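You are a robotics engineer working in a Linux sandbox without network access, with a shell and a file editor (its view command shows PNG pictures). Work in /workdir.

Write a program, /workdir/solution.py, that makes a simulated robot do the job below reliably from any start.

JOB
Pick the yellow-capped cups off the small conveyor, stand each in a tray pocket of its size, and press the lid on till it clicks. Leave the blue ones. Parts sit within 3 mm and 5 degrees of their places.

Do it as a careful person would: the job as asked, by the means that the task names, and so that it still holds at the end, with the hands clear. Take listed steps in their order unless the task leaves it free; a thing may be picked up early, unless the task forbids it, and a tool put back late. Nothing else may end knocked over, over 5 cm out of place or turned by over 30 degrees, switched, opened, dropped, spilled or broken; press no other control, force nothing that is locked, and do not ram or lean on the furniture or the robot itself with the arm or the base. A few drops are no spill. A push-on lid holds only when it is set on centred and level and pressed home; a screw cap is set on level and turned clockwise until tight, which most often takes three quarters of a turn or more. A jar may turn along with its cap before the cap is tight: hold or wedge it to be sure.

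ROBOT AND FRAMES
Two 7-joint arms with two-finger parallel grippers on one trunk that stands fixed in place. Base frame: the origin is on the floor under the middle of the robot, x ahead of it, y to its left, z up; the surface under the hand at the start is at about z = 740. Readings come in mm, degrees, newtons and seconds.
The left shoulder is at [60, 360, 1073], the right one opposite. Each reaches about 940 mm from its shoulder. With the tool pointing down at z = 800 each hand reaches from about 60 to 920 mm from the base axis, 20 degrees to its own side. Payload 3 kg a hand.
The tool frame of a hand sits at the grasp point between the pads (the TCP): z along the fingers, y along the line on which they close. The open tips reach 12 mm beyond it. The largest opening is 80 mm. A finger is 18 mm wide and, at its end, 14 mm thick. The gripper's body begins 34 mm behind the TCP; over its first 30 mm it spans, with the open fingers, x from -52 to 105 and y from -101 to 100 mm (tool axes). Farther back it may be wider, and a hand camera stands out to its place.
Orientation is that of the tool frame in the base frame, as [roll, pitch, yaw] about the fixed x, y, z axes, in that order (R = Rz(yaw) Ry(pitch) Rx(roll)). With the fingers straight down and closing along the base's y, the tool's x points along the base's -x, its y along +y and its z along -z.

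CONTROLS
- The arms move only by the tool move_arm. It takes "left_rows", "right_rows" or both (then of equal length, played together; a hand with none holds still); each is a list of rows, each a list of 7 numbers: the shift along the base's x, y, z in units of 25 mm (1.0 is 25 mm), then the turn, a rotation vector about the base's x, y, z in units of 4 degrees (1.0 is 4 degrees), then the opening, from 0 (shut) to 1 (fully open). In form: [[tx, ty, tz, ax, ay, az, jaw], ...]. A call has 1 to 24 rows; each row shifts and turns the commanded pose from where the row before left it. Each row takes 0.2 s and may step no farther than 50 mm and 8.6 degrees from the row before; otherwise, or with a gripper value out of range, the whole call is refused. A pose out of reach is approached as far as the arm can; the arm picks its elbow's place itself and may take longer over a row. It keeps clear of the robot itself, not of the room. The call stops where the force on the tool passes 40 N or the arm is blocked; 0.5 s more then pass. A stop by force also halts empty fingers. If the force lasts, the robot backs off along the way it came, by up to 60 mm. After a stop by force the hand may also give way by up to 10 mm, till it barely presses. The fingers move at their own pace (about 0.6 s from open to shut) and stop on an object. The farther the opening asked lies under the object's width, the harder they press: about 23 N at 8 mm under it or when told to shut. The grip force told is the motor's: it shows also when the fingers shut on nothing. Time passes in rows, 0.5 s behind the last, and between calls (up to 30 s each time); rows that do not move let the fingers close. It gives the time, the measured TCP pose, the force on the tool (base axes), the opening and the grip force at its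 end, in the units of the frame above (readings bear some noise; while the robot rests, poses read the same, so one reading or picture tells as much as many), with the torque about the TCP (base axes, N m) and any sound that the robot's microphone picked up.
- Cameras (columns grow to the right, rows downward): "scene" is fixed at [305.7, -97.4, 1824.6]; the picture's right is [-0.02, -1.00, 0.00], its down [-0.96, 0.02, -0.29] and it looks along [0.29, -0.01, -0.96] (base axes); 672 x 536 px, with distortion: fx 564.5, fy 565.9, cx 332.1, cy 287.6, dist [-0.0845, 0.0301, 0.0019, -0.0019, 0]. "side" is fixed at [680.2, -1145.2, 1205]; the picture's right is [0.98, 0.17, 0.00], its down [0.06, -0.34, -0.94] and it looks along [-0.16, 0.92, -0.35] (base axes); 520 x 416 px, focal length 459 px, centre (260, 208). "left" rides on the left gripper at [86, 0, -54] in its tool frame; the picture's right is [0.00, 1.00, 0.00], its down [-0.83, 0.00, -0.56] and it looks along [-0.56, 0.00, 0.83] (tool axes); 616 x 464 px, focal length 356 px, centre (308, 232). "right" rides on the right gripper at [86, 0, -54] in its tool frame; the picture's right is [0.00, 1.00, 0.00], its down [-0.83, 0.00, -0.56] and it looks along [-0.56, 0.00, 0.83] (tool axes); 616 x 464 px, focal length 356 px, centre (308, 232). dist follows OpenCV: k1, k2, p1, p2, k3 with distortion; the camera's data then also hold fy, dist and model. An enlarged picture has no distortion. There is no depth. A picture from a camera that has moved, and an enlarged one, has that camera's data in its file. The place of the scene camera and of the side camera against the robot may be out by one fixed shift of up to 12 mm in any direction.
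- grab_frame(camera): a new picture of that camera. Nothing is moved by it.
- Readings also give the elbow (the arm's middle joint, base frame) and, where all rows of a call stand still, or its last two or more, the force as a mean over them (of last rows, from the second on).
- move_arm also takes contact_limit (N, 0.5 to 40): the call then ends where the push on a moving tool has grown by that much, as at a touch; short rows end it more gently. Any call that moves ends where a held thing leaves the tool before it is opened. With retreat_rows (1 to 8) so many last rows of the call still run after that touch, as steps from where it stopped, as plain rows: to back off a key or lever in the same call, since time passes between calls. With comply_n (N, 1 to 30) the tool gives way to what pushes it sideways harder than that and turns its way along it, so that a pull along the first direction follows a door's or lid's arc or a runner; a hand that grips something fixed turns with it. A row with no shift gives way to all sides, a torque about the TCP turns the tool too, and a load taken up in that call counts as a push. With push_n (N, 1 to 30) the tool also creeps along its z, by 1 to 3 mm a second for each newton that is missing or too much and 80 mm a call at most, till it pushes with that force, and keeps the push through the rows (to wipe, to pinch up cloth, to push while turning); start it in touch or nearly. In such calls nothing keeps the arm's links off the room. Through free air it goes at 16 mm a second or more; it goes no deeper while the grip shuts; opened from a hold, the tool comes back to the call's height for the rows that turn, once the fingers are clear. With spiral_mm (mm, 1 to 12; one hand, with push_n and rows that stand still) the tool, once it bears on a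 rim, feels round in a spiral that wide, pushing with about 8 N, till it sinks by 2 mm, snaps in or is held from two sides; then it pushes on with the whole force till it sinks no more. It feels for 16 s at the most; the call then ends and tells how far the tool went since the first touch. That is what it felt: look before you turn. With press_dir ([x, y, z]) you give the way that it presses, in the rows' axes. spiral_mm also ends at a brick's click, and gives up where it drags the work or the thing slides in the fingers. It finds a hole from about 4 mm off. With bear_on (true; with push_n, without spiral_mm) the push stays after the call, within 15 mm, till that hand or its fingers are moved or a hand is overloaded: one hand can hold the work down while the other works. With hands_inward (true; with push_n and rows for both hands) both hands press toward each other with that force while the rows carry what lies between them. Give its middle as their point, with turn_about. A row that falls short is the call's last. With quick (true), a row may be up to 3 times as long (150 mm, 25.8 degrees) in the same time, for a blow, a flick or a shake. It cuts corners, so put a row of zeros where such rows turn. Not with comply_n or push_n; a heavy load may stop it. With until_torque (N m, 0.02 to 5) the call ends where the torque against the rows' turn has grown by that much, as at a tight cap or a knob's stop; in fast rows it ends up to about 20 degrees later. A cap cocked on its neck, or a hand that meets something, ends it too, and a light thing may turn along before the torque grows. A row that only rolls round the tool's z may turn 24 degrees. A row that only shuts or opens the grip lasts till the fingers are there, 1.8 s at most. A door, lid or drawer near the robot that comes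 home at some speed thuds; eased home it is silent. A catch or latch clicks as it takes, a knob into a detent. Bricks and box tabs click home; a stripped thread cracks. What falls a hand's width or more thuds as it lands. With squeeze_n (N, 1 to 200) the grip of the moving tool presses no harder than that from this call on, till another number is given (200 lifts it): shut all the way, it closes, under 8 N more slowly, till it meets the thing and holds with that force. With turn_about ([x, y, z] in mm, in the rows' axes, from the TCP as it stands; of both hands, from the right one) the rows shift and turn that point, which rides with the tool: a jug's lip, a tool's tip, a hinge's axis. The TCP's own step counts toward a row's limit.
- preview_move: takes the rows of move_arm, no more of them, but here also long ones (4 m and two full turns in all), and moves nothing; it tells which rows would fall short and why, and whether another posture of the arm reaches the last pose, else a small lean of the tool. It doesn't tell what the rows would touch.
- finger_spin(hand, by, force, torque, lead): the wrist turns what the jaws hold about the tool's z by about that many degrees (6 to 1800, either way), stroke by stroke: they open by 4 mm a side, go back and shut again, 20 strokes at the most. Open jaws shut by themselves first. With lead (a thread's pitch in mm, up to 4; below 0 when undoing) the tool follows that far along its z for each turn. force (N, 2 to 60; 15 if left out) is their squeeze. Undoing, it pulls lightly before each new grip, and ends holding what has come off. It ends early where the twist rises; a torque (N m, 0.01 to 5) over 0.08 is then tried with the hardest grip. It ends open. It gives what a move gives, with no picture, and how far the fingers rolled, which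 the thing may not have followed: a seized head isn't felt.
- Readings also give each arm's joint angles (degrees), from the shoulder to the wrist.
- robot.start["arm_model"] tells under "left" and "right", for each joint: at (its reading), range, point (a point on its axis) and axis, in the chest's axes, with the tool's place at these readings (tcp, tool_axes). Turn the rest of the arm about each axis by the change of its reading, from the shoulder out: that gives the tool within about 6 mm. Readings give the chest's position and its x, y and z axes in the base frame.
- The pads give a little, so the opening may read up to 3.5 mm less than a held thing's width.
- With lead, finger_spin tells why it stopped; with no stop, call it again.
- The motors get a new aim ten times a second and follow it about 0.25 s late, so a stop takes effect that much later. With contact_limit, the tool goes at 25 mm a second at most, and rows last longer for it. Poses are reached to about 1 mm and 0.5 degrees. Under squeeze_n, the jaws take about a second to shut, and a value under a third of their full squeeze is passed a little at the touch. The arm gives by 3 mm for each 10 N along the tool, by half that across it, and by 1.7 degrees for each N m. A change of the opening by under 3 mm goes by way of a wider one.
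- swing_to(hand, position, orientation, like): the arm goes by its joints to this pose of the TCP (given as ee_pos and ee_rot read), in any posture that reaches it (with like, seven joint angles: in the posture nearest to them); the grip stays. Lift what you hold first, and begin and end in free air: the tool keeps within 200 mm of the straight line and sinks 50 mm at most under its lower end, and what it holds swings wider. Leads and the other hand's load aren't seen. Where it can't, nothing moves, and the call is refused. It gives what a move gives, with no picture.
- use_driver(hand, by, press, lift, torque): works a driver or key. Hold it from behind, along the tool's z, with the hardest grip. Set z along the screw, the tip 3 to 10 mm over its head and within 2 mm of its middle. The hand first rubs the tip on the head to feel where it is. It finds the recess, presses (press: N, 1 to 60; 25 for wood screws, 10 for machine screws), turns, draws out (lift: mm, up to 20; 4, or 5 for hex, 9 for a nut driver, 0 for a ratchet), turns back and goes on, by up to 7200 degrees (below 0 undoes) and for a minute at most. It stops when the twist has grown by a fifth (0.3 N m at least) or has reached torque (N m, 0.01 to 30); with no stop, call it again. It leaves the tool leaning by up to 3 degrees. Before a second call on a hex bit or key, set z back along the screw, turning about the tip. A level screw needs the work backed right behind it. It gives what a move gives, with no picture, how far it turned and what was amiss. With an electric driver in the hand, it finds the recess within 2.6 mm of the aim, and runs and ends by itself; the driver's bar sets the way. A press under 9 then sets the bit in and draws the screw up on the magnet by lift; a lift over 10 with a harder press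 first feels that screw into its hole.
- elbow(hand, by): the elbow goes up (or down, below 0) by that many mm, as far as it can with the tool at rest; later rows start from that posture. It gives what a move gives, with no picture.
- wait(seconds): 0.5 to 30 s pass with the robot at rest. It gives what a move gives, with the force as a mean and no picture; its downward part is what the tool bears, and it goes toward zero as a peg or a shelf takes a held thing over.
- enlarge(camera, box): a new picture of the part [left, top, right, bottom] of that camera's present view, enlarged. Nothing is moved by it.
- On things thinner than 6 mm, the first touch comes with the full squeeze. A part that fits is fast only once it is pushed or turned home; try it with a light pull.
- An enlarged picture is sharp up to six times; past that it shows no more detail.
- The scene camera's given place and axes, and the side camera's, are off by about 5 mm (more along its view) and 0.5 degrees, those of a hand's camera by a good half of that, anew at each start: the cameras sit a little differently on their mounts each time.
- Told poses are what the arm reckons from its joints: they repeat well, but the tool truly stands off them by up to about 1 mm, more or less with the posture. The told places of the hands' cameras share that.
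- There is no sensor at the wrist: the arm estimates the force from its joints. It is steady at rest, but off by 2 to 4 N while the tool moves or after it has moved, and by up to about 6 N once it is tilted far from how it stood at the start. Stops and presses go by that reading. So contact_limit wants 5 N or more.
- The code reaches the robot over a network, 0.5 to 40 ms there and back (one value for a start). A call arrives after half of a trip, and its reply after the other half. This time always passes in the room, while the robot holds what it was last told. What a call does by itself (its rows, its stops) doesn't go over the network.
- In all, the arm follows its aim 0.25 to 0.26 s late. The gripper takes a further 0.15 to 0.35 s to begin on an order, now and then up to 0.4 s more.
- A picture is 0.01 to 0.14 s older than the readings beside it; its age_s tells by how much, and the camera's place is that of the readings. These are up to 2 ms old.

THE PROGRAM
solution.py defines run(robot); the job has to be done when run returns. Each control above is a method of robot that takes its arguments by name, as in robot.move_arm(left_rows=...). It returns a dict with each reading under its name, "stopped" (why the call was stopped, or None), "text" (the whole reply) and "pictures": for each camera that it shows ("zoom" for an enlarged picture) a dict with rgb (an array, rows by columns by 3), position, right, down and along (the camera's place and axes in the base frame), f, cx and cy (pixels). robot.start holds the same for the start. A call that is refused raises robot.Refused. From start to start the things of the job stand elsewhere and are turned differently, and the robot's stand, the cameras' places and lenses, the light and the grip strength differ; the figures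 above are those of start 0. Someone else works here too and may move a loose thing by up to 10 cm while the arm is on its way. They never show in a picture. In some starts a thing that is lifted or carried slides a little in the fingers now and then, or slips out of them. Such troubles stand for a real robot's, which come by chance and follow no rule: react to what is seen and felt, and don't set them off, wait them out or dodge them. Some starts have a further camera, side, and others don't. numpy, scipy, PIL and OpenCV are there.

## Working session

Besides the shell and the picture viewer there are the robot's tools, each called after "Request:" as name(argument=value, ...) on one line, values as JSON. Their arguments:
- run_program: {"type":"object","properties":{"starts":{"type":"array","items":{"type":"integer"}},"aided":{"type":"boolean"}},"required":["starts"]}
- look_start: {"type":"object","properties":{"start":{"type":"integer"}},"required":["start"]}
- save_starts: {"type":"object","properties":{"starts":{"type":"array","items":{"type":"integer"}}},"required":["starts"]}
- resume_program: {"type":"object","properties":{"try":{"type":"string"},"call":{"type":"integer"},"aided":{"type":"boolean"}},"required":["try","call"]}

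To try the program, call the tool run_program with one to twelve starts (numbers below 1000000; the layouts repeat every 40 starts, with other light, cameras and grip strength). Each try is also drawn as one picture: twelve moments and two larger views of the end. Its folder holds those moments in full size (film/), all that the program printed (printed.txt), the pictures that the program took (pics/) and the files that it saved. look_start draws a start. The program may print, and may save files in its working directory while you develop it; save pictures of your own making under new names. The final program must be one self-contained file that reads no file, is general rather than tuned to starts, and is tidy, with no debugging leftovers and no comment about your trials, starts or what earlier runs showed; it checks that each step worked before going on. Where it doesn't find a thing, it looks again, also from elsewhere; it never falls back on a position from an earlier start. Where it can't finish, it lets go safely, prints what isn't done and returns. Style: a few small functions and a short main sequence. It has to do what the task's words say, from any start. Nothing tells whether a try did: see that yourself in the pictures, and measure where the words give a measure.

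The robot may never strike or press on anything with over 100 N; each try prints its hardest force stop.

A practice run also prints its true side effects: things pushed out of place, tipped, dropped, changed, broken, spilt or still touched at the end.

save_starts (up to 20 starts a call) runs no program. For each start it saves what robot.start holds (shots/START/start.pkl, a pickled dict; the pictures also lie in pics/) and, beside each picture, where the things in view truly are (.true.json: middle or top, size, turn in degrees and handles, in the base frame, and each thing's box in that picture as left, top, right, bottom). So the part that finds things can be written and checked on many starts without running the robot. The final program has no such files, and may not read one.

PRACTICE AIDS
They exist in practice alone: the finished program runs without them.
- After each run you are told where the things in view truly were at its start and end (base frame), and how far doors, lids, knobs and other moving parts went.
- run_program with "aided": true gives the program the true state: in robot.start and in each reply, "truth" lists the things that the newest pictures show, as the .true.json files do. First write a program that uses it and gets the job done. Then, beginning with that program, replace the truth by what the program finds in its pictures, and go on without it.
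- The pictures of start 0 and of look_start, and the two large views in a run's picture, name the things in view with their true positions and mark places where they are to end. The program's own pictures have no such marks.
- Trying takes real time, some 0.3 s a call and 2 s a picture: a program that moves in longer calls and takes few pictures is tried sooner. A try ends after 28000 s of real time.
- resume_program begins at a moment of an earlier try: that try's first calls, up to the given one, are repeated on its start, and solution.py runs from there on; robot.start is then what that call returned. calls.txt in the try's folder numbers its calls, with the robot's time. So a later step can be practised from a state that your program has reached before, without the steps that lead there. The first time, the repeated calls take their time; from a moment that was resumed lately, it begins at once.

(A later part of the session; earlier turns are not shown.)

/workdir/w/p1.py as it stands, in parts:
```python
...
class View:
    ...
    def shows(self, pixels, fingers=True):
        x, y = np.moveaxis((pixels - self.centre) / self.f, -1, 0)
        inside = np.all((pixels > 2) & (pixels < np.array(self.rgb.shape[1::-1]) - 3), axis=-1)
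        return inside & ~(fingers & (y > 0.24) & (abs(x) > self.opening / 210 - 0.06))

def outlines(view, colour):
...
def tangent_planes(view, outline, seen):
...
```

Request:
run_program(starts=[0], aided=true)

```text
start 0: the program ran to its end; ended at 93 s after 55 calls; force stops 0; side effects: none; picture: runs/007_start0/film.png
truly, at the start (base frame, mm): large yellow-capped cup middle [777.0, 129.0, 828.0], turned -73.0 degrees; large yellow-capped cup middle [779.0, -340.0, 828.0], turned -53.0 degrees; medium yellow-capped cup middle [792.0, 55.0, 823.0], turned 25.0 degrees; medium yellow-capped cup middle [785.0, -144.0, 823.0], turned 65.0 degrees; medium yellow-capped cup middle [809.0, -275.0, 823.0], turned 58.0 degrees; medium yellow-capped cup middle [851.0, -591.0, 826.0], turned 78.0 degrees; small yellow-capped cup middle [705.0, -159.0, 752.0], turned -57.0 degrees; small yellow-capped cup middle [798.0, -557.0, 819.0], turned 170.0 degrees; clear lid middle [448.0, 98.0, 783.0], turned -168.0 degrees
truly, at the end (base frame, mm): large yellow-capped cup middle [777.0, 129.0, 828.0], turned -73.0 degrees; large yellow-capped cup middle [650.0, -130.0, 776.0], turned -54.0 degrees; medium yellow-capped cup middle [792.0, 55.0, 823.0], turned 25.0 degrees; medium yellow-capped cup middle [589.0, -250.0, 771.0], turned 65.0 degrees; medium yellow-capped cup middle [589.0, -194.0, 771.0], turned 51.0 degrees; medium yellow-capped cup middle [851.0, -591.0, 826.0], turned 78.0 degrees; small yellow-capped cup middle [705.0, -159.0, 752.0], turned -57.0 degrees; small yellow-capped cup middle [798.0, -557.0, 819.0], turned 170.0 degrees; clear lid middle [448.0, 98.0, 783.0], turned -168.0 degrees; black pocket tray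 middle [615.0, -219.0, 749.0], turned -90.0 degrees; small blue-capped cup middle [797.0, -215.0, 819.0], turned -70.0 degrees; large blue-capped cup middle [807.0, -410.0, 828.0], turned -50.0 degrees; medium blue-capped cup middle [799.0, -20.0, 823.0], turned -90.0 degrees; cup kit leaflet middle [971.0, -173.0, 873.0], turned -84.0 degrees
] [-180.0, 0.2, -180.0] [0.3, 0.6, 0.6]  
 20 0 [1.  1.9 6.1] [-180.0, 0.1, -180.0] [0.1, 0.6, 0.7] stopped in row 19  
[650.0, -130.1, 781.1]
 1 0 [1. 2. 0.] [-180.0, 0.1, -180.0] [0.2, 0.8, -0.8]  
 6 0 [ 1.2  1.7 -0.3] [-180.0, 0.1, -179.9] [2.6, -0.7, -0.8]  
[{'name': 'large yellow-capped cup', 'centre': [649.0, -130.0, 776.0], 'size': [44.0, 44.0, 53.0], 'yaw': -54.0, 'tilt': 0, 'foot_top_z': [750.0, 803.0]}, {'name': 'clear lid', 'centre': [448.0, 98.0, 783.0], 'size': [258.0, 142.0, 86.0], 'yaw': -168.0, 'tilt': 0, 'foot_top_z': [740.0, 826.0]}, {'name': 'black pocket tray', 'centre': [615.0, -219.0, 749.0], 'size': [264.0, 148.0, 18.0], 'yaw': -90.0, 'tilt': 0, 'foot_top_z': [740.0, 758.0]}]
 8 0 [ 0.4  2.4 -0.5] [179.9, 0.0, -179.9] [0.6, 1.2, 0.2]  
 8 0 [ 0.5  1.4 -0.3] [-180.0, 0.1, 180.0] [-0.1, -0.6, 0.8]  
 1 0 [ 0.5  1.1 -0.4] [-180.0, 0.1, 180.0] [0.8, -2.3, 0.6]  
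 4 0 [ 0.8  1.7 -0.8] [-180.0, 0.0, 180.0] [1.5, -0.8, -2.0]  
 8 0 [ 1.2  0.7 -0.6] [-180.0, 0.1, 180.0] [0.3, 0.0, -1.6]  
 6 0 [0.9 1.4 0.5] [-180.0, 0.2, -179.9] [-0.2, 0.2, 0.0]  
 20 0 [ 1.   1.7 11.4] [-180.0, 0.1, -180.0] [-1.5, 0.7, -2.0] stopped in row 13  
[591.5, -192.3, 781.4]
 1 0 [1.  1.7 0. ] [-180.0, 0.1, -180.0] [-0.6, 1.6, -2.1]  
 6 0 [1.5 1.6 0.6] [-180.0, 0.1, -180.0] [0.3, -0.1, 0.0]  
[[650.0, -130.0, 776.0], [589.0, -194.0, 771.0], [448.0, 98.0, 783.0], [615.0, -219.0, 749.0]]
 8 0 [ 0.8  0.8 -0.1] [180.0, -0.1, 180.0] [0.5, -0.1, 1.5]  
 8 0 [0.9 1.7 0. ] [180.0, 0.1, -180.0] [1.2, 1.4, 2.4]  
 1 0 [ 0.6  0.8 -0.1] [180.0, 0.1, -180.0] [-0.1, -0.4, 2.5]  
 4 0 [0.7 1.3 0.2] [180.0, 0.1, -180.0] [-1.1, 0.0, 0.0]  
27.7 [{'name': 'medium yellow-capped cup', 'centre': [785.0, -142.0, 897.0], 'size': [36.0, 36.0, 43.0], 'yaw': 65.0, 'tilt': 0, 'foot_top_z': [876.0, 919.0]}]
 8 0 [0.8 0.6 0.4] [180.0, 0.1, -180.0] [0.5, -0.8, 0.0]  
 6 0 [ 1.   0.8 -0.1] [180.0, 0.1, -180.0] [0.9, -1.3, -0.4]  
 20 0 [ 1.5  0.8 12.5] [180.0, 0.1, -179.9] [-0.1, -1.6, -1.8] stopped in row 13  
[593.5, -247.7, 782.5]
[592.7, -250.2, 774.3] ['chest axes: [[1.0, 0.0, 0.0], [0.0, 1.0, 0.0], [0.0, 0.0, 1.0]]', 'stopped in row 4 (right hand): it sank and bears again, or is held from two sides; the commanded pose is now the measured one']
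 1 0 [ 0.6 -1.7 -8.3] [179.9, -0.1, -179.9] [-0.3, 0.8, -1.0]  
 6 0 [ 1.4 -1.5 -8.5] [179.9, -0.1, -179.9] [0.9, -0.8, -0.9]  
[[650.0, -130.0, 776.0], [589.0, -250.0, 771.0], [589.0, -194.0, 771.0], [448.0, 98.0, 783.0], [615.0, -219.0, 749.0]]
```

```bash
cd /workdir; head -36 runs/007_start0/printed.txt | cut -c1-400
```

```text
 12 0 [ 0.3  0.7 -0.7] [-179.9, -0.1, 179.9] [-1.0, 0.0, -0.6]  
 6 0 [ 0.6  0.4 -0.5] [-179.9, 0.2, 179.9] [-1.5, -0.3, -1.2]  
 4 0 [ 1.2  0.7 -0.4] [-180.0, 0.1, -180.0] [0.2, 0.1, -0.6]  
still 3 0 [ 1.7  0.7 -0.6] [-180.0, 0.1, -180.0] [0.4, 0.7, -2.3]  
 4 0 [1.1 1.4 0.1] [-180.0, 0.1, -180.0] [-1.1, 0.8, -0.7]  
 3 0 [1.3 1.3 0.1] [-180.0, 0.1, -180.0] [-2.2, -0.5, -0.7]  
 3 0 [ 0.8  1.2 -0.8] [-180.0, 0.1, -180.0] [1.8, 1.6, -0.2]  
 3 0 [ 1.4  0.8 -0.3] [-180.0, 0.1, -180.0] [-0.4, 0.8, 0.9]  
 12 0 [ 0.8  0.9 -0.1] [179.9, 0.0, -180.0] [-0.9, -1.0, 0.1]  
 6 0 [0.3 1.  0.2] [180.0, 0.2, 180.0] [1.5, 0.9, -1.5]  
 4 0 [1.2 1.7 0.6] [180.0, 0.1, 180.0] [0.3, 0.5, -0.4]  
still 3 0 [1.1 1.4 0.7] [180.0, 0.1, 180.0] [1.3, 1.2, 0.0]  
 4 0 [1.4 1.3 0.7] [180.0, 0.1, 180.0] [1.1, -0.8, 0.3]  
 3 0 [1.2 1.3 0.3] [180.0, 0.1, 180.0] [0.6, 2.3, -1.4]  
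 3 0 [1.1 1.2 0.6] [180.0, 0.1, 180.0] [-0.4, 1.8, 0.2]  
 3 0 [1.1 1.5 0.6] [180.0, 0.1, 180.0] [0.4, 2.9, -1.1]  
 12 0 [0.4 2.4 1.2] [-180.0, 0.0, 180.0] [-2.0, -0.9, 0.1]  
 6 0 [0.7 1.9 1.3] [180.0, 0.2, -180.0] [1.0, 1.1, 0.3]  
 4 0 [0.5 2.2 0.5] [-180.0, 0.0, 180.0] [-0.6, -1.4, -1.3]  
still 3 0 [0.4 2.1 0.8] [-180.0, 0.1, 180.0] [0.4, -1.4, -1.5]  
 4 0 [0.3 2.1 1.3] [-180.0, 0.1, 180.0] [0.5, -0.1, 0.4]  
 3 0 [1.2 2.1 0.4] [-180.0, 0.1, 180.0] [-0.8, 0.9, 0.9]  
 3 0 [1.4 1.9 1. ] [-180.0, 0.1, 180.0] [0.4, 2.1, -0.8]  
 3 0 [0.8 1.8 0.3] [-180.0, 0.1, 180.0] [0.3, 0.7, -1.8]  
 8 0 [0.3 1.8 0.1] [-180.0, -0.1, 180.0] [-0.5, 2.6, 0.0]  
 8 0 [0.2 2.4 0.5] [-180.0, 0.1, 180.0] [1.1, 1.0, 0.0]  
 1 0 [0.3 1.7 0.1] [-180.0, 0.1, 180.0] [-0.9, 1.7, -1.1]  
 4 0 [0.7 1.2 0.6] [-180.0, 0.0, 180.0] [-0.1, -0.1, -1.6]  
 8 0 [1.  1.5 0.7] [-180.0, 0.1, 180.0] [-0.7, 0.5, -0.4]  
 6 0 [1.  2.  1.3] [-180.0, 0.2, -180.0] [0.3, 0.6, 0.6]  
 20 0 [1.  1.9 6.1] [-180.0, 0.1, -180.0] [0.1, 0.6, 0.7] stopped in row 19  
[650.0, -130.1, 781.1]
 1 0 [1. 2. 0.] [-180.0, 0.1, -180.0] [0.2, 0.8, -0.8]  
 6 0 [ 1.2  1.7 -0.3] [-180.0, 0.1, -179.9] [2.6, -0.7, -0.8]  
[{'name': 'large yellow-capped cup', 'centre': [649.0, -130.0, 776.0], 'size': [44.0, 44.0, 53.0], 'yaw': -54.0, 'tilt': 0, 'foot_top_z': [750.0, 803.0]}, {'name': 'clear lid', 'centre': [448.0, 98.0, 783.0], 'size': [258.0, 142.0, 86.0], 'yaw': -168.0, 'tilt': 0, 'foot_top_z': [740.0, 826.0]}, {'name': 'black pocket tray', 'centre': [615.0, -219.0, 749.0], 'size': [264.0, 148.0, 18.0], 'yaw': -90
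 8 0 [ 0.4  2.4 -0.5] [179.9, 0.0, -179.9] [0.6, 1.2, 0.2]  
```

```bash
cd /workdir; cat > w/t.py <<'E'
import sys,pickle,time; sys.path.insert(0,'w')
from p1 import *
np.set_printoptions(precision=2,suppress=True,linewidth=200)
M=np.array([-1.3,-2.9,-0.29,-0.4,0.05,0.19])
L=pickle.load(open(f'runs/006_start0/log.pkl','rb'))
O=[]
for i,c,yaw in((12,[448,98,826],12),(13,[448,98,826],12),(15,[448,98,826],12),(24,[616,-219,832],90),(16,[448,98,826],12)):
    l=L[i]; v=View(l['pic'],80,M if l['cam']=='right' else np.zeros(6))
    o=max(outlines(v,'blue'),key=len); O.append((v,tangent_planes(v,o,v.shows(o,False)),np.array(c,float),yaw))
def res(x):
    r=[]
    for k,(v,pl,c,yaw) in enumerate(O):
        d=x[4+3*k:7+3*k]; R=Rotation.from_euler('z',yaw+d[2],degrees=True).as_matrix()
        r.append(pl@(c+[d[0],d[1],-x[2]]-v.eye)+abs(pl@R)@(x[:3]-x[3])+x[3])
    return np.concatenate(r)
s=least_squares(res,np.r_[35,9,11,3,np.zeros(15)],loss='soft_l1',f_scale=.2); print(s.x[:4],s.x[4:].reshape(-1,3),s.fun.std())
E
python3 w/t.py
```

```text
[34.74  9.03 11.34  3.47] [[-1.54 -1.36 -0.12]
 [-2.55 -0.29 -0.23]
 [-1.09 -0.78 -0.37]
 [-0.23 -1.26 -0.23]
 [-1.86 -0.4   1.43]] 0.12157635026982198
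```

```bash
cd /workdir; ls; ls w runs; cat w/p1.py; cat w/head.py
```

```text
pics
runs
shots
solution.py
start0
w
runs:
003_start19
004_start0
005_start0
006_start0
007_start0

w:
cal0.py
draw.py
head.py
m1.png
m2.png
mont.py
p1.py
rect.py
showlog.py
t.py
from dataclasses import dataclass
import cv2
import numpy as np
from scipy import ndimage
from scipy.optimize import least_squares
from scipy.spatial.transform import Rotation

UP=np.array([0.,0,1])
CAP = np.array([[0.31, 0.37], [0.34, 0.40], [0.77, 0.40], [0.80, 0.38],[0.84,0.2]])
def unit(v): return v/(np.linalg.norm(v,axis=-1,keepdims=True)+1e-12)

class View:
    def __init__(self, picture, opening, mount=np.zeros(6)):
        self.rgb = picture["rgb"].astype(np.float32)
        self.f, self.centre = picture["f"], np.array([picture["cx"], picture["cy"]]) - 0.5
        self.told = picture["position"], np.column_stack([picture[k] for k in ("right", "down", "along")])
        self.opening=opening
        self.white=np.log(cv2.GaussianBlur(self.rgb,(0,0),0.8).min(axis=2)+15)
        self.remount(mount)
    def remount(self, mount):
        eye, axes = self.told
        self.eye = eye + axes @ mount[:3]
        self.axes = axes @ Rotation.from_rotvec(mount[3:], degrees=True).as_matrix()
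    def pixels(self, points):
        local = (points - self.eye) @ self.axes
        return self.centre + self.f * local[..., :2] / np.maximum(local[..., 2:], 1)
    def rays(self, pixels):
        flat = (pixels - self.centre) / self.f
        return unit(flat @ self.axes[:, :2].T + self.axes[:, 2])
    def sample(self, image, points):
        u, v = np.moveaxis(self.pixels(points), -1, 0)
        return ndimage.map_coordinates(image, [v, u], order=1, mode="nearest")
    def shows(self, pixels, fingers=True):
        x, y = np.moveaxis((pixels - self.centre) / self.f, -1, 0)
        inside = np.all((pixels > 2) & (pixels < np.array(self.rgb.shape[1::-1]) - 3), axis=-1)
        return inside & ~(fingers & (y > 0.24) & (abs(x) > self.opening / 210 - 0.06))

def outlines(view, colour):
    r, g, b = cv2.split(cv2.GaussianBlur(cv2.resize(view.rgb, None, fx=2, fy=2), (0, 0), 1.2))
    tint = np.minimum(r, g) - b - abs(r - g) / 2 if colour == "yellow" else b - r - np.maximum(g - b, 0)
    core = cv2.morphologyEx(np.uint8(tint > 0.42 * np.maximum(g, b) + 15), cv2.MORPH_OPEN, np.ones((3, 3)))
    near = np.ones((11, 11))
    mask = cv2.dilate(core, near) & (tint > cv2.dilate(tint, near) / 2) & (tint > cv2.dilate(tint, np.ones((81,81))) / 4)
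    found, _ = cv2.findContours(mask, cv2.RETR_EXTERNAL, cv2.CHAIN_APPROX_NONE)
    return [c[:, 0] / 2 - 0.25 for c in found if cv2.contourArea(c) > 300]

def tangent_planes(view, outline, seen):
    rays = view.rays(outline)
    middle = unit(rays.mean(axis=0))
    across = unit(np.cross(view.axes[:, 1], middle))
    angles = np.radians(np.arange(0, 360, 6))[:, None]
    ways = np.cos(angles) * across + np.sin(angles) * np.cross(middle, across)
    spread = rays @ ways.T / (rays @ middle)[:, None]
    return unit(ways - (spread.max(axis=0)[:, None] + 0.4/view.f) * middle)[seen[spread.argmax(axis=0)]]

def cone(axis, spread, count):
    """Evenly spread directions within an angle of the axis."""
    k = np.arange(count)
    z = 1 - (1 - np.cos(np.radians(spread))) * k / count
    ring = np.sqrt(1 - z * z)
    return Rotation.align_vectors([axis], [UP])[0].apply(np.c_[ring * np.cos(2.39996 * k), ring * np.sin(2.39996 * k), z])

LAM=1.0
def fit_cup(view, planes, axis=UP, spread=125):
    """unit-size"""
    weight = np.ones(len(planes))
    for spread, count, gap in ((spread, 2000, 0.04), (8, 300, 0.025), (2.5, 150, 0.015), (1, 50, 0.015)):
        axes = cone(axis, spread, count)
        along = axes @ planes.T
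        reach = np.max([h * along + r * np.sqrt(1 - along ** 2) for h, r in CAP], axis=0)
        feet = -(reach * weight) @ np.linalg.pinv(planes * weight[:, None]).T
        miss = feet @ planes.T + reach
        radial = unit(planes - along[..., None] * axes[:, None])
        rim = feet[:, None] + 0.5 * radial
        top = (feet + 1.2 * axes)[:, None]
        def contrast(light, dark):
            light, dark = (view.sample(view.white, view.eye + 36 * p) for p in (light, dark))
            return light-dark
        c=contrast(rim - gap * planes, rim + gap * planes)
        skirt = np.mean(c/(abs(c)+0.2) * (np.sum(rim * planes, axis=2) > gap), axis=1)
        c=contrast(top + (0.065+gap) * radial, top + (0.065-gap) * radial)
        bore = np.mean(np.clip(c,-1,1), axis=1) * (np.sum(unit(top[:, 0]) * axes, axis=1) < -0.3)
        misfit = np.mean(np.log1p((miss / 0.015) ** 2), axis=1)
        best = np.argmax(skirt + 0.3 * bore - LAM*misfit)
        axis, weight = axes[best], 1 / np.sqrt(1 + (miss[best] / 0.008) ** 2)
    return feet[best], axis, misfit[best], skirt[best], bore[best], miss[best]
import numpy as np, pickle, cv2
from scipy.spatial.transform import Rotation as Rot
DOWN=np.diag([-1.,1,-1])
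def RZ(a): return Rot.from_euler('z',a,degrees=True).as_matrix()
def RY(a): return Rot.from_euler('y',a,degrees=True).as_matrix()
def RX(a): return Rot.from_euler('x',a,degrees=True).as_matrix()
class Arm:
    def __init__(s,robot,n): s.robot=robot; s.n=n; s.r=robot.start; s.jaw=1.0
    @property
    def p(s): return np.array(s.r[s.n+'_ee_pos'])
    @property
    def R(s): return Rot.from_euler('xyz',s.r[s.n+'_ee_rot'],degrees=True).as_matrix()
    def rows(s,rows,**k):
        s.r=s.robot.move_arm(**{s.n+'_rows':[list(map(float,r)) for r in rows]},**k)
        r=s.r;n=s.n
        extra={k:v for k,v in r.items() if not k.startswith(('left_','right_','chest')) and k not in('text','truth','pictures','time') and 'allow' not in k and v}
        print(r['time'],n,r[n+'_ee_pos'],r[n+'_ee_rot'],'F',r[n+'_wrist_force'],'op',r[n+'_opening'],r[n+'_grasp_force'],extra)
        return s.r
    def go(s,p,R=None,jaw=None,step=40,**k):
        if jaw is not None: s.jaw=jaw
        R=s.R if R is None else R
        d=np.array(p)-s.p; w=Rot.from_matrix(R@s.R.T).as_rotvec(degrees=True)
        n=int(max(1,np.ceil(np.linalg.norm(d)/step),np.ceil(np.linalg.norm(w)/8)))
        rows=[[*(d/n/25),*(w/n/4),s.jaw]]*n
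        print('->',np.round(p,1),end=' ')
        for i in range(0,n,24):
            s.rows(rows[i:i+24],**k)
            if s.r['stopped']: break
        return s.r
    def grip(s,jaw,**k):
        s.jaw=jaw; return s.rows([[0]*6+[jaw]]*2,**k)
LOG=[]
def proj(pic,P):
    d=np.asarray(P,float)-pic['position']; z=d@pic['along']
    return np.stack([pic['cx']+pic['f']*(d@pic['right'])/z,pic['cy']+pic['f']*(d@pic['down'])/z],-1)
def snap(robot,cam,arm=None,tag='',box=None):
    r=robot.grab_frame(camera=cam) if box is None else robot.enlarge(camera=cam,box=[int(b) for b in box])
    pic=list(r['pictures'].values())[0]
    LOG.append(dict(tag=tag,cam=cam,pic=pic,truth=r.get('truth'),r={k:v for k,v in arm.r.items() if k!='pictures'} if arm else None))
    pickle.dump(LOG,open('log.pkl','wb'))
    return pic
def zoom_at(robot,cam,pic,P,half,arm=None,tag=''):
    u,v=proj(pic,P); h,w=pic['rgb'].shape[:2]
    hv=half*h/w
    u=np.clip(u,half,w-half); v=np.clip(v,hv,h-hv)
    return snap(robot,cam,arm,tag,[u-half,v-hv,u+half,v+hv])
```

```bash
cd /workdir; cat w/cal0.py; cat w/draw.py; cat w/rect.py; cat w/mont.py; cat solution.py | tail -80
```

```text
import sys; sys.path.insert(0,'w')
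from rect import *
from scipy.optimize import least_squares
np.set_printoptions(precision=2,suppress=True,linewidth=160)
L=pickle.load(open('runs/006_start0/log.pkl','rb'))
T=np.array([615,-220,758.])
lab=np.array([[-58,88,0],[-58,26,0],[-58,-32,0],[-58,-88,0.]])
obs=[]
for i in range(7):
    pic=L[i]['pic']
    for k,l in enumerate(lab):
        g=np.mgrid[-10:10.01:.25,-12:12.01:.25]; P=T+l+np.stack([g[0],g[1],0*g[0]],-1)
        q=proj(pic,P).astype(np.float32)-.5
        if q.min()<0 or q[...,0].max()>615: continue
        im=cv2.remap(pic['rgb'].astype(np.float32).mean(2),q[...,0],q[...,1],cv2.INTER_LINEAR)
        bg=np.median(im); w=np.clip((im-bg)/(im.max()-bg)-.15,0,1)
        c=(P*w[...,None]).sum((0,1))/w.sum()
        obs.append((i,k,proj(pic,c)))
def corr(pic,m):
    A=np.column_stack([pic['right'],pic['down'],pic['along']]); B=A@Rot.from_rotvec(m[3:6],degrees=True).as_matrix()
    return dict(pic,position=pic['position']+A@m[:3],right=B[:,0],down=B[:,1],along=B[:,2])
def back(pic,uv,z):
    d=pic['right']*(uv[0]-pic['cx'])/pic['f']+pic['down']*(uv[1]-pic['cy'])/pic['f']+pic['along']
    return pic['position']+d*(z-pic['position'][2])/d[2]
def res(x):
    r=[back(corr(L[i]['pic'],x),uv,758)[:2]-T[:2]-x[6+2*k:8+2*k] for i,k,uv in obs]
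    return np.r_[np.ravel(r),x[:3]/10,x[3:6]]
s=least_squares(res,np.r_[np.zeros(6),lab[:,:2].ravel()])
print(s.x[:6],s.x[6:].reshape(4,2))
r=s.fun[:-6].reshape(-1,2)
for i in range(7): print(i,L[i]['tag'],r[[o[0]==i for o in obs]].ravel())
M=s.x[:6]
if __name__=='__main__':
    ims=[]
    for i in (2,4):
      for z in (758,750):
        im=rectify(corr(L[i]['pic'],M),[615,-220,z],[0,-1,0],[-1,0,0],(-135,135),(-75,80),3.6,10)
        ims.append((255*(im/255.)**0.7).astype(np.uint8))
    mont(ims,2,'w/m1.png')
    # radial profiles
    for (x,y,D) in [(34,88,44),(-26,88,44),(34,26,36),(-26,26,36),(34,-32,36),(-26,-32,36),(34,-88,28),(-26,-88,28)]:
        pts=[];near=[]
        for i in range(7):
            pic=corr(L[i]['pic'],M); G=cv2.GaussianBlur(pic['rgb'].astype(np.float32).mean(2),(0,0),.6)
            c=T+[x,y,0]; d=c-pic['position']; az=np.arctan2(d[1],d[0])
            if np.hypot(*d[:2])/-d[2]<.3: continue
            for t in az+np.radians(np.arange(130,231,10)):
                r=np.arange(D/2-2,D/2+4,.1); P=c+r[:,None]*[np.cos(t),np.sin(t),0]
                q=proj(pic,P).astype(np.float32)-.5
                v=cv2.remap(G,q[None,:,0],q[None,:,1],cv2.INTER_CUBIC)[0]; k=np.argmin(v[4:]-v[:-4])+2
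                near.append((pic,q[k]+.5))
        f=lambda p:[np.hypot(*(back(pic,q,p[3])-T)[:2]-p[:2])-p[2] for pic,q in near]
        s=least_squares(f,[x,y,D/2,758],loss='soft_l1',f_scale=.2); print(D,s.x,np.std(s.fun),len(near))
import cv2,numpy as np
def circ(view,foot,axis,D,h,r):
    a=np.cross(axis,[.3,.5,.1]);a/=np.linalg.norm(a);b=np.cross(axis,a);t=np.linspace(0,2*np.pi,40)[:,None]
    return view.pixels(foot+D*(h*axis+r*(np.cos(t)*a+np.sin(t)*b)))
def crop(view,foot,axis,D,outline=None,S=220,txt=()):
    c=view.pixels(foot+.55*D*axis); half=view.f*D*.95/((foot+.55*D*axis-view.eye)@view.axes[:,2]); k=S/2/half
    M=np.array([[k,0,S/2-k*c[0]],[0,k,S/2-k*c[1]]])
    im=cv2.warpAffine(view.rgb[...,::-1].astype(np.uint8),M,(S,S),flags=cv2.INTER_CUBIC)
    for h,r in((0,.5),(.34,.4),(.77,.4),(1.2,.065)):
        for p in circ(view,foot,axis,D,h,r)@M[:,:2].T+M[:,2]:
            if 0<=p[0]<S-1 and 0<=p[1]<S-1: im[int(p[1]+.5),int(p[0]+.5)]=(0,0,255)
    if outline is not None:
        for p in outline[::3]@M[:,:2].T+M[:,2]:
            if 0<=p[0]<S-1 and 0<=p[1]<S-1: im[int(p[1]+.5),int(p[0]+.5)]=(255,0,255)
    for i,t in enumerate(txt): cv2.putText(im,t,(2,12+13*i),0,.4,(255,255,0),1)
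    return im
import sys,pickle,cv2,numpy as np
sys.path.insert(0,'w')
from head import *
from mont import mont
def rectify(pic,O,U,V,ur,vr,s,grid=10):
    u=np.arange(ur[0]*s,ur[1]*s)/s; v=np.arange(vr[0]*s,vr[1]*s)/s
    P=np.asarray(O)+u[None,:,None]*np.asarray(U)+v[:,None,None]*np.asarray(V)
    q=proj(pic,P).astype(np.float32)-0.5
    im=cv2.remap(pic['rgb'][...,::-1].copy(),q[...,0],q[...,1],cv2.INTER_CUBIC)
    if grid:
        o=im.copy()
        for a in range(int(np.ceil(ur[0]/grid))*grid,ur[1],grid):
            x=int((a-ur[0])*s); cv2.line(o,(x,0),(x,9999),(0,0,255),1); cv2.putText(o,str(a),(x+1,im.shape[0]-4),0,0.35,(255,255,0),1);cv2.putText(im,str(a),(x+1,im.shape[0]-4),0,0.35,(255,255,0),1)
        for a in range(int(np.ceil(vr[0]/grid))*grid,vr[1],grid):
            y=int((a-vr[0])*s); cv2.line(o,(0,y),(9999,y),(0,0,255),1); cv2.putText(o,str(a),(0,y-1),0,0.35,(255,255,0),1);cv2.putText(im,str(a),(0,y-1),0,0.35,(255,255,0),1)
        im=cv2.addWeighted(o,.35,im,.65,0)
    return im
import sys,cv2,numpy as np
def mont(ims,cols,out,scale=1,labels=None):
    h=max(i.shape[0] for i in ims); w=max(i.shape[1] for i in ims)
    rows=(len(ims)+cols-1)//cols
    M=np.zeros((rows*h,cols*w,3),np.uint8)
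    for k,i in enumerate(ims):
        i=i.copy()
        if labels: cv2.putText(i,str(labels[k]),(5,20),0,0.7,(0,0,255),2)
        M[k//cols*h:k//cols*h+i.shape[0],k%cols*w:k%cols*w+i.shape[1]]=i
    if scale!=1: M=cv2.resize(M,None,fx=scale,fy=scale,interpolation=cv2.INTER_AREA if scale<1 else cv2.INTER_CUBIC)
    cv2.imwrite(out,M)
if __name__=='__main__':
    fs=sys.argv[4:]
    mont([cv2.imread(f) for f in fs],int(sys.argv[2]),sys.argv[1],float(sys.argv[3]),[f.split('/')[1][-8:]+' '+f.split('/')[-1][:-4] for f in fs])
import numpy as np, pickle, cv2
from scipy.spatial.transform import Rotation as Rot
DOWN=np.diag([-1.,1,-1])
def RZ(a): return Rot.from_euler('z',a,degrees=True).as_matrix()
def RY(a): return Rot.from_euler('y',a,degrees=True).as_matrix()
def RX(a): return Rot.from_euler('x',a,degrees=True).as_matrix()
class Arm:
    def __init__(s,robot,n): s.robot=robot; s.n=n; s.r=robot.start; s.jaw=1.0
    @property
    def p(s): return np.array(s.r[s.n+'_ee_pos'])
    @property
    def R(s): return Rot.from_euler('xyz',s.r[s.n+'_ee_rot'],degrees=True).as_matrix()
    def rows(s,rows,**k):
        s.r=s.robot.move_arm(**{s.n+'_rows':[list(map(float,r)) for r in rows]},**k)
        r=s.r;n=s.n
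        extra={k:v for k,v in r.items() if not k.startswith(('left_','right_','chest')) and k not in('text','truth','pictures','time') and 'allow' not in k and v}
        print(r['time'],n,r[n+'_ee_pos'],r[n+'_ee_rot'],'F',r[n+'_wrist_force'],'op',r[n+'_opening'],r[n+'_grasp_force'],extra)
        return s.r
    def go(s,p,R=None,jaw=None,step=40,**k):
        if jaw is not None: s.jaw=jaw
        R=s.R if R is None else R
        d=np.array(p)-s.p; w=Rot.from_matrix(R@s.R.T).as_rotvec(degrees=True)
        n=int(max(1,np.ceil(np.linalg.norm(d)/step),np.ceil(np.linalg.norm(w)/8)))
        rows=[[*(d/n/25),*(w/n/4),s.jaw]]*n
        print('->',np.round(p,1),end=' ')
        for i in range(0,n,24):
            s.rows(rows[i:i+24],**k)
            if s.r['stopped']: break
        return s.r
    def grip(s,jaw,**k):
        s.jaw=jaw; return s.rows([[0]*6+[jaw]]*2,**k)
LOG=[]
def proj(pic,P):
    d=np.asarray(P,float)-pic['position']; z=d@pic['along']
    return np.stack([pic['cx']+pic['f']*(d@pic['right'])/z,pic['cy']+pic['f']*(d@pic['down'])/z],-1)
def snap(robot,cam,arm=None,tag='',box=None):
    r=robot.grab_frame(camera=cam) if box is None else robot.enlarge(camera=cam,box=[int(b) for b in box])
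    pic=list(r['pictures'].values())[0]
    LOG.append(dict(tag=tag,cam=cam,pic=pic,truth=r.get('truth'),r={k:v for k,v in arm.r.items() if k!='pictures'} if arm else None))
    pickle.dump(LOG,open('log.pkl','wb'))
    return pic
def zoom_at(robot,cam,pic,P,half,arm=None,tag=''):
    u,v=proj(pic,P); h,w=pic['rgb'].shape[:2]
    hv=half*h/w
    u=np.clip(u,half,w-half); v=np.clip(v,hv,h-hv)
    return snap(robot,cam,arm,tag,[u-half,v-hv,u+half,v+hv])
def run(robot):
    np.set_printoptions(precision=1,suppress=True)
    r=robot.start; aim=np.array(r['right_ee_pos']); J=[1]
    def mv(p,n,still=0,tag='',**k):
        nonlocal aim
        d=(np.array(p)-aim)/n/25
        r=robot.move_arm(right_rows=[[*map(float,d),0,0,0,J[0]]]*n+[[0]*6+J]*still,**k); aim=np.array(p,float)
        print(tag,n,still,np.array(r['right_ee_pos'])-aim,r['right_ee_rot'],r['right_wrist_force'],(r['stopped'] or '')[:18],r.get('heard',''))
        return r
    for x,y in((649,-132),(589,-252),(649,-308)):
        mv([780,-340,900],12); mv([x,y,900],6); mv([x,y,800],4); mv([x,y,800],3,tag='still');  mv([x,y,792],4); mv([x,y,789],3,contact_limit=8);mv([x,y,786],3,contact_limit=8);mv([x,y,783],3,contact_limit=8)
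    J[0]=.6; mv([779,-340,900],8); mv([779,-340,833],8); J[0]=0; mv(aim,1); mv([779,-340,900],4); mv([649,-132,900],8); mv([649,-132,795],6)
    r=mv([649,-132,775],20,contact_limit=8); print(r['right_ee_pos']); aim[2]=r['right_ee_pos'][2]
    J[0]=.6; mv(aim,1); mv([649,-132,900],6); print([t for t in robot.grab_frame(camera='right')['truth'] if t['centre'][0]<660])
    mv([809,-275,900],8); mv([809,-275,827],8); J[0]=0; mv(aim,1); mv([809,-275,900],4); mv([590.5,-194,900],8); mv([590.5,-194,790],6)
    r=mv([590.5,-194,770],20,contact_limit=8); print(r['right_ee_pos']); aim[2]=r['right_ee_pos'][2]
    J[0]=.5; mv(aim,1); mv([590.5,-194,900],6); print([t['centre'] for t in robot.grab_frame(camera='right')['truth'] if t['centre'][0]<660])
    mv([788,-144,900],8); mv([788,-144,827],8); J[0]=0; mv(aim,1); r=mv([788,-144,900],4); print(r['right_opening'],[t for t in r['truth'] if t['centre'][2]>880]); mv([592,-248.5,900],8); mv([592,-248.5,790],6)
    r=mv([592,-248.5,770],20,contact_limit=8); print(r['right_ee_pos']); aim[2]=r['right_ee_pos'][2]
    r=robot.move_arm(right_rows=[[0]*7]*4,push_n=8,spiral_mm=5); print(r['right_ee_pos'],r['text'].split('\n')[-2:])
    J[0]=.5; mv(aim,1); mv([592,-248.5,900],6); print([t['centre'] for t in robot.grab_frame(camera='right')['truth'] if t['centre'][0]<660])
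```

View /workdir/start0/pics/000_scene.png

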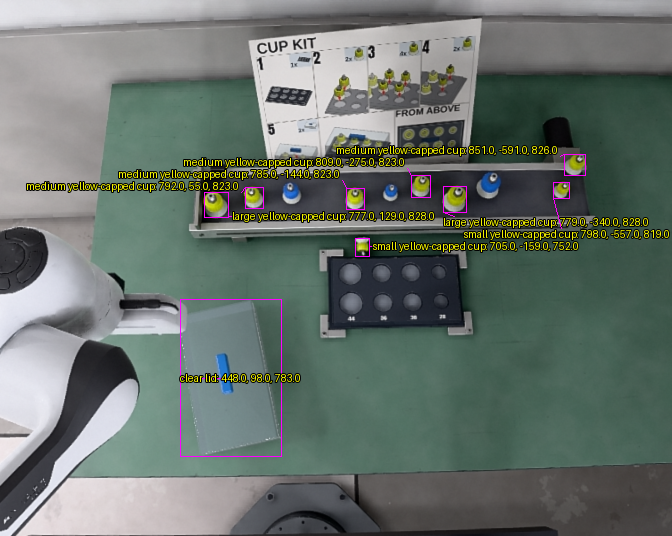

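```bash
cd /workdir; ls shots/3 shots/3/pics; python3 -c "
import json
t=json.load(open('shots/3/pics/000_scene.true.json'))
print(json.dumps(t)[:2500])
"; python3 w/mont.py w/m1.png 3 0.8 shots/{1,2,3,4,5,6}/pics/000_scene.png
```

```text
shots/3:
pics
start.pkl

shots/3/pics:
000_left.json
000_left.png
000_left.true.json
000_right.json
000_right.png
000_right.true.json
000_scene.json
000_scene.png
000_scene.true.json
000_side.json
000_side.png
000_side.true.json
{"time_s": 0.0, "things": [{"name": "large yellow-capped cup", "centre": [712.0, 169.0, 830.0], "size": [44.0, 44.0, 53.0], "yaw": -166.0, "tilt": 5, "foot_top_z": [802.0, 858.0], "box": [180, 344, 207, 368]}, {"name": "large yellow-capped cup", "centre": [729.0, -290.0, 828.0], "size": [44.0, 44.0, 53.0], "yaw": -53.0, "tilt": 0, "foot_top_z": [802.0, 855.0], "box": [325, 147, 347, 173]}, {"name": "medium yellow-capped cup", "centre": [724.0, 101.0, 823.0], "size": [36.0, 36.0, 43.0], "yaw": -22.0, "tilt": 0, "foot_top_z": [802.0, 845.0], "box": [203, 312, 224, 333]}, {"name": "medium yellow-capped cup", "centre": [788.0, -31.0, 826.0], "size": [36.0, 36.0, 43.0], "yaw": 165.0, "tilt": 8, "foot_top_z": [801.0, 850.0], "box": [220, 235, 239, 256]}, {"name": "medium yellow-capped cup", "centre": [759.0, -225.0, 823.0], "size": [36.0, 36.0, 43.0], "yaw": 58.0, "tilt": 0, "foot_top_z": [802.0, 845.0], "box": [295, 167, 313, 188]}, {"name": "medium yellow-capped cup", "centre": [728.0, -494.0, 823.0], "size": [36.0, 36.0, 43.0], "yaw": 90.0, "tilt": 0, "foot_top_z": [802.0, 845.0], "box": [384, 79, 393, 100]}, {"name": "small yellow-capped cup", "centre": [727.0, -77.0, 819.0], "size": [28.0, 28.0, 33.0], "yaw": 128.0, "tilt": 0, "foot_top_z": [802.0, 835.0], "box": [264, 237, 279, 253]}, {"name": "small yellow-capped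 cup", "centre": [700.0, -352.0, 821.0], "size": [28.0, 28.0, 33.0], "yaw": -83.0, "tilt": 10, "foot_top_z": [802.0, 840.0], "box": [360, 137, 373, 155]}, {"name": "clear lid", "centre": [425.0, 126.0, 783.0], "size": [258.0, 142.0, 86.0], "yaw": -20.0, "tilt": 0, "foot_top_z": [740.0, 826.0], "box": [279, 351, 418, 523]}, {"name": "black pocket tray", "centre": [565.0, -170.0, 749.0], "size": [264.0, 148.0, 18.0], "yaw": -90.0, "tilt": 0, "foot_top_z": [740.0, 758.0], "box": [300, 202, 435, 341]}, {"name": "small blue-capped cup", "centre": [747.0, -165.0, 819.0], "size": [28.0, 28.0, 33.0], "yaw": -70.0, "tilt": 0, "foot_top_z": [802.0, 835.0], "box": [283, 196, 298, 213]}, {"name": "large blue-capped cup", "centre": [757.0, -360.0, 828.0], "size": [44.0, 44.0, 53.0], "yaw": -50.0, "tilt": 0, "foot_top_z": [802.0, 855.0], "box": [334, 114, 355, 141]}, {"name": "medium blue-capped cup", "centre": [749.0, 30.0, 823.0], "size": [36.0, 36.0, 43.0], "yaw": -90.0, "tilt": 0, "foot_top_z": [802.0, 845.0], "box": [217, 273, 237, 294]}, {"name": "cup kit leaflet", "centre": [944.0, -172.0, 873.0], "size": [420.0, 193.0, 265.0], "yaw": -94.0, "tilt": 0, "
```

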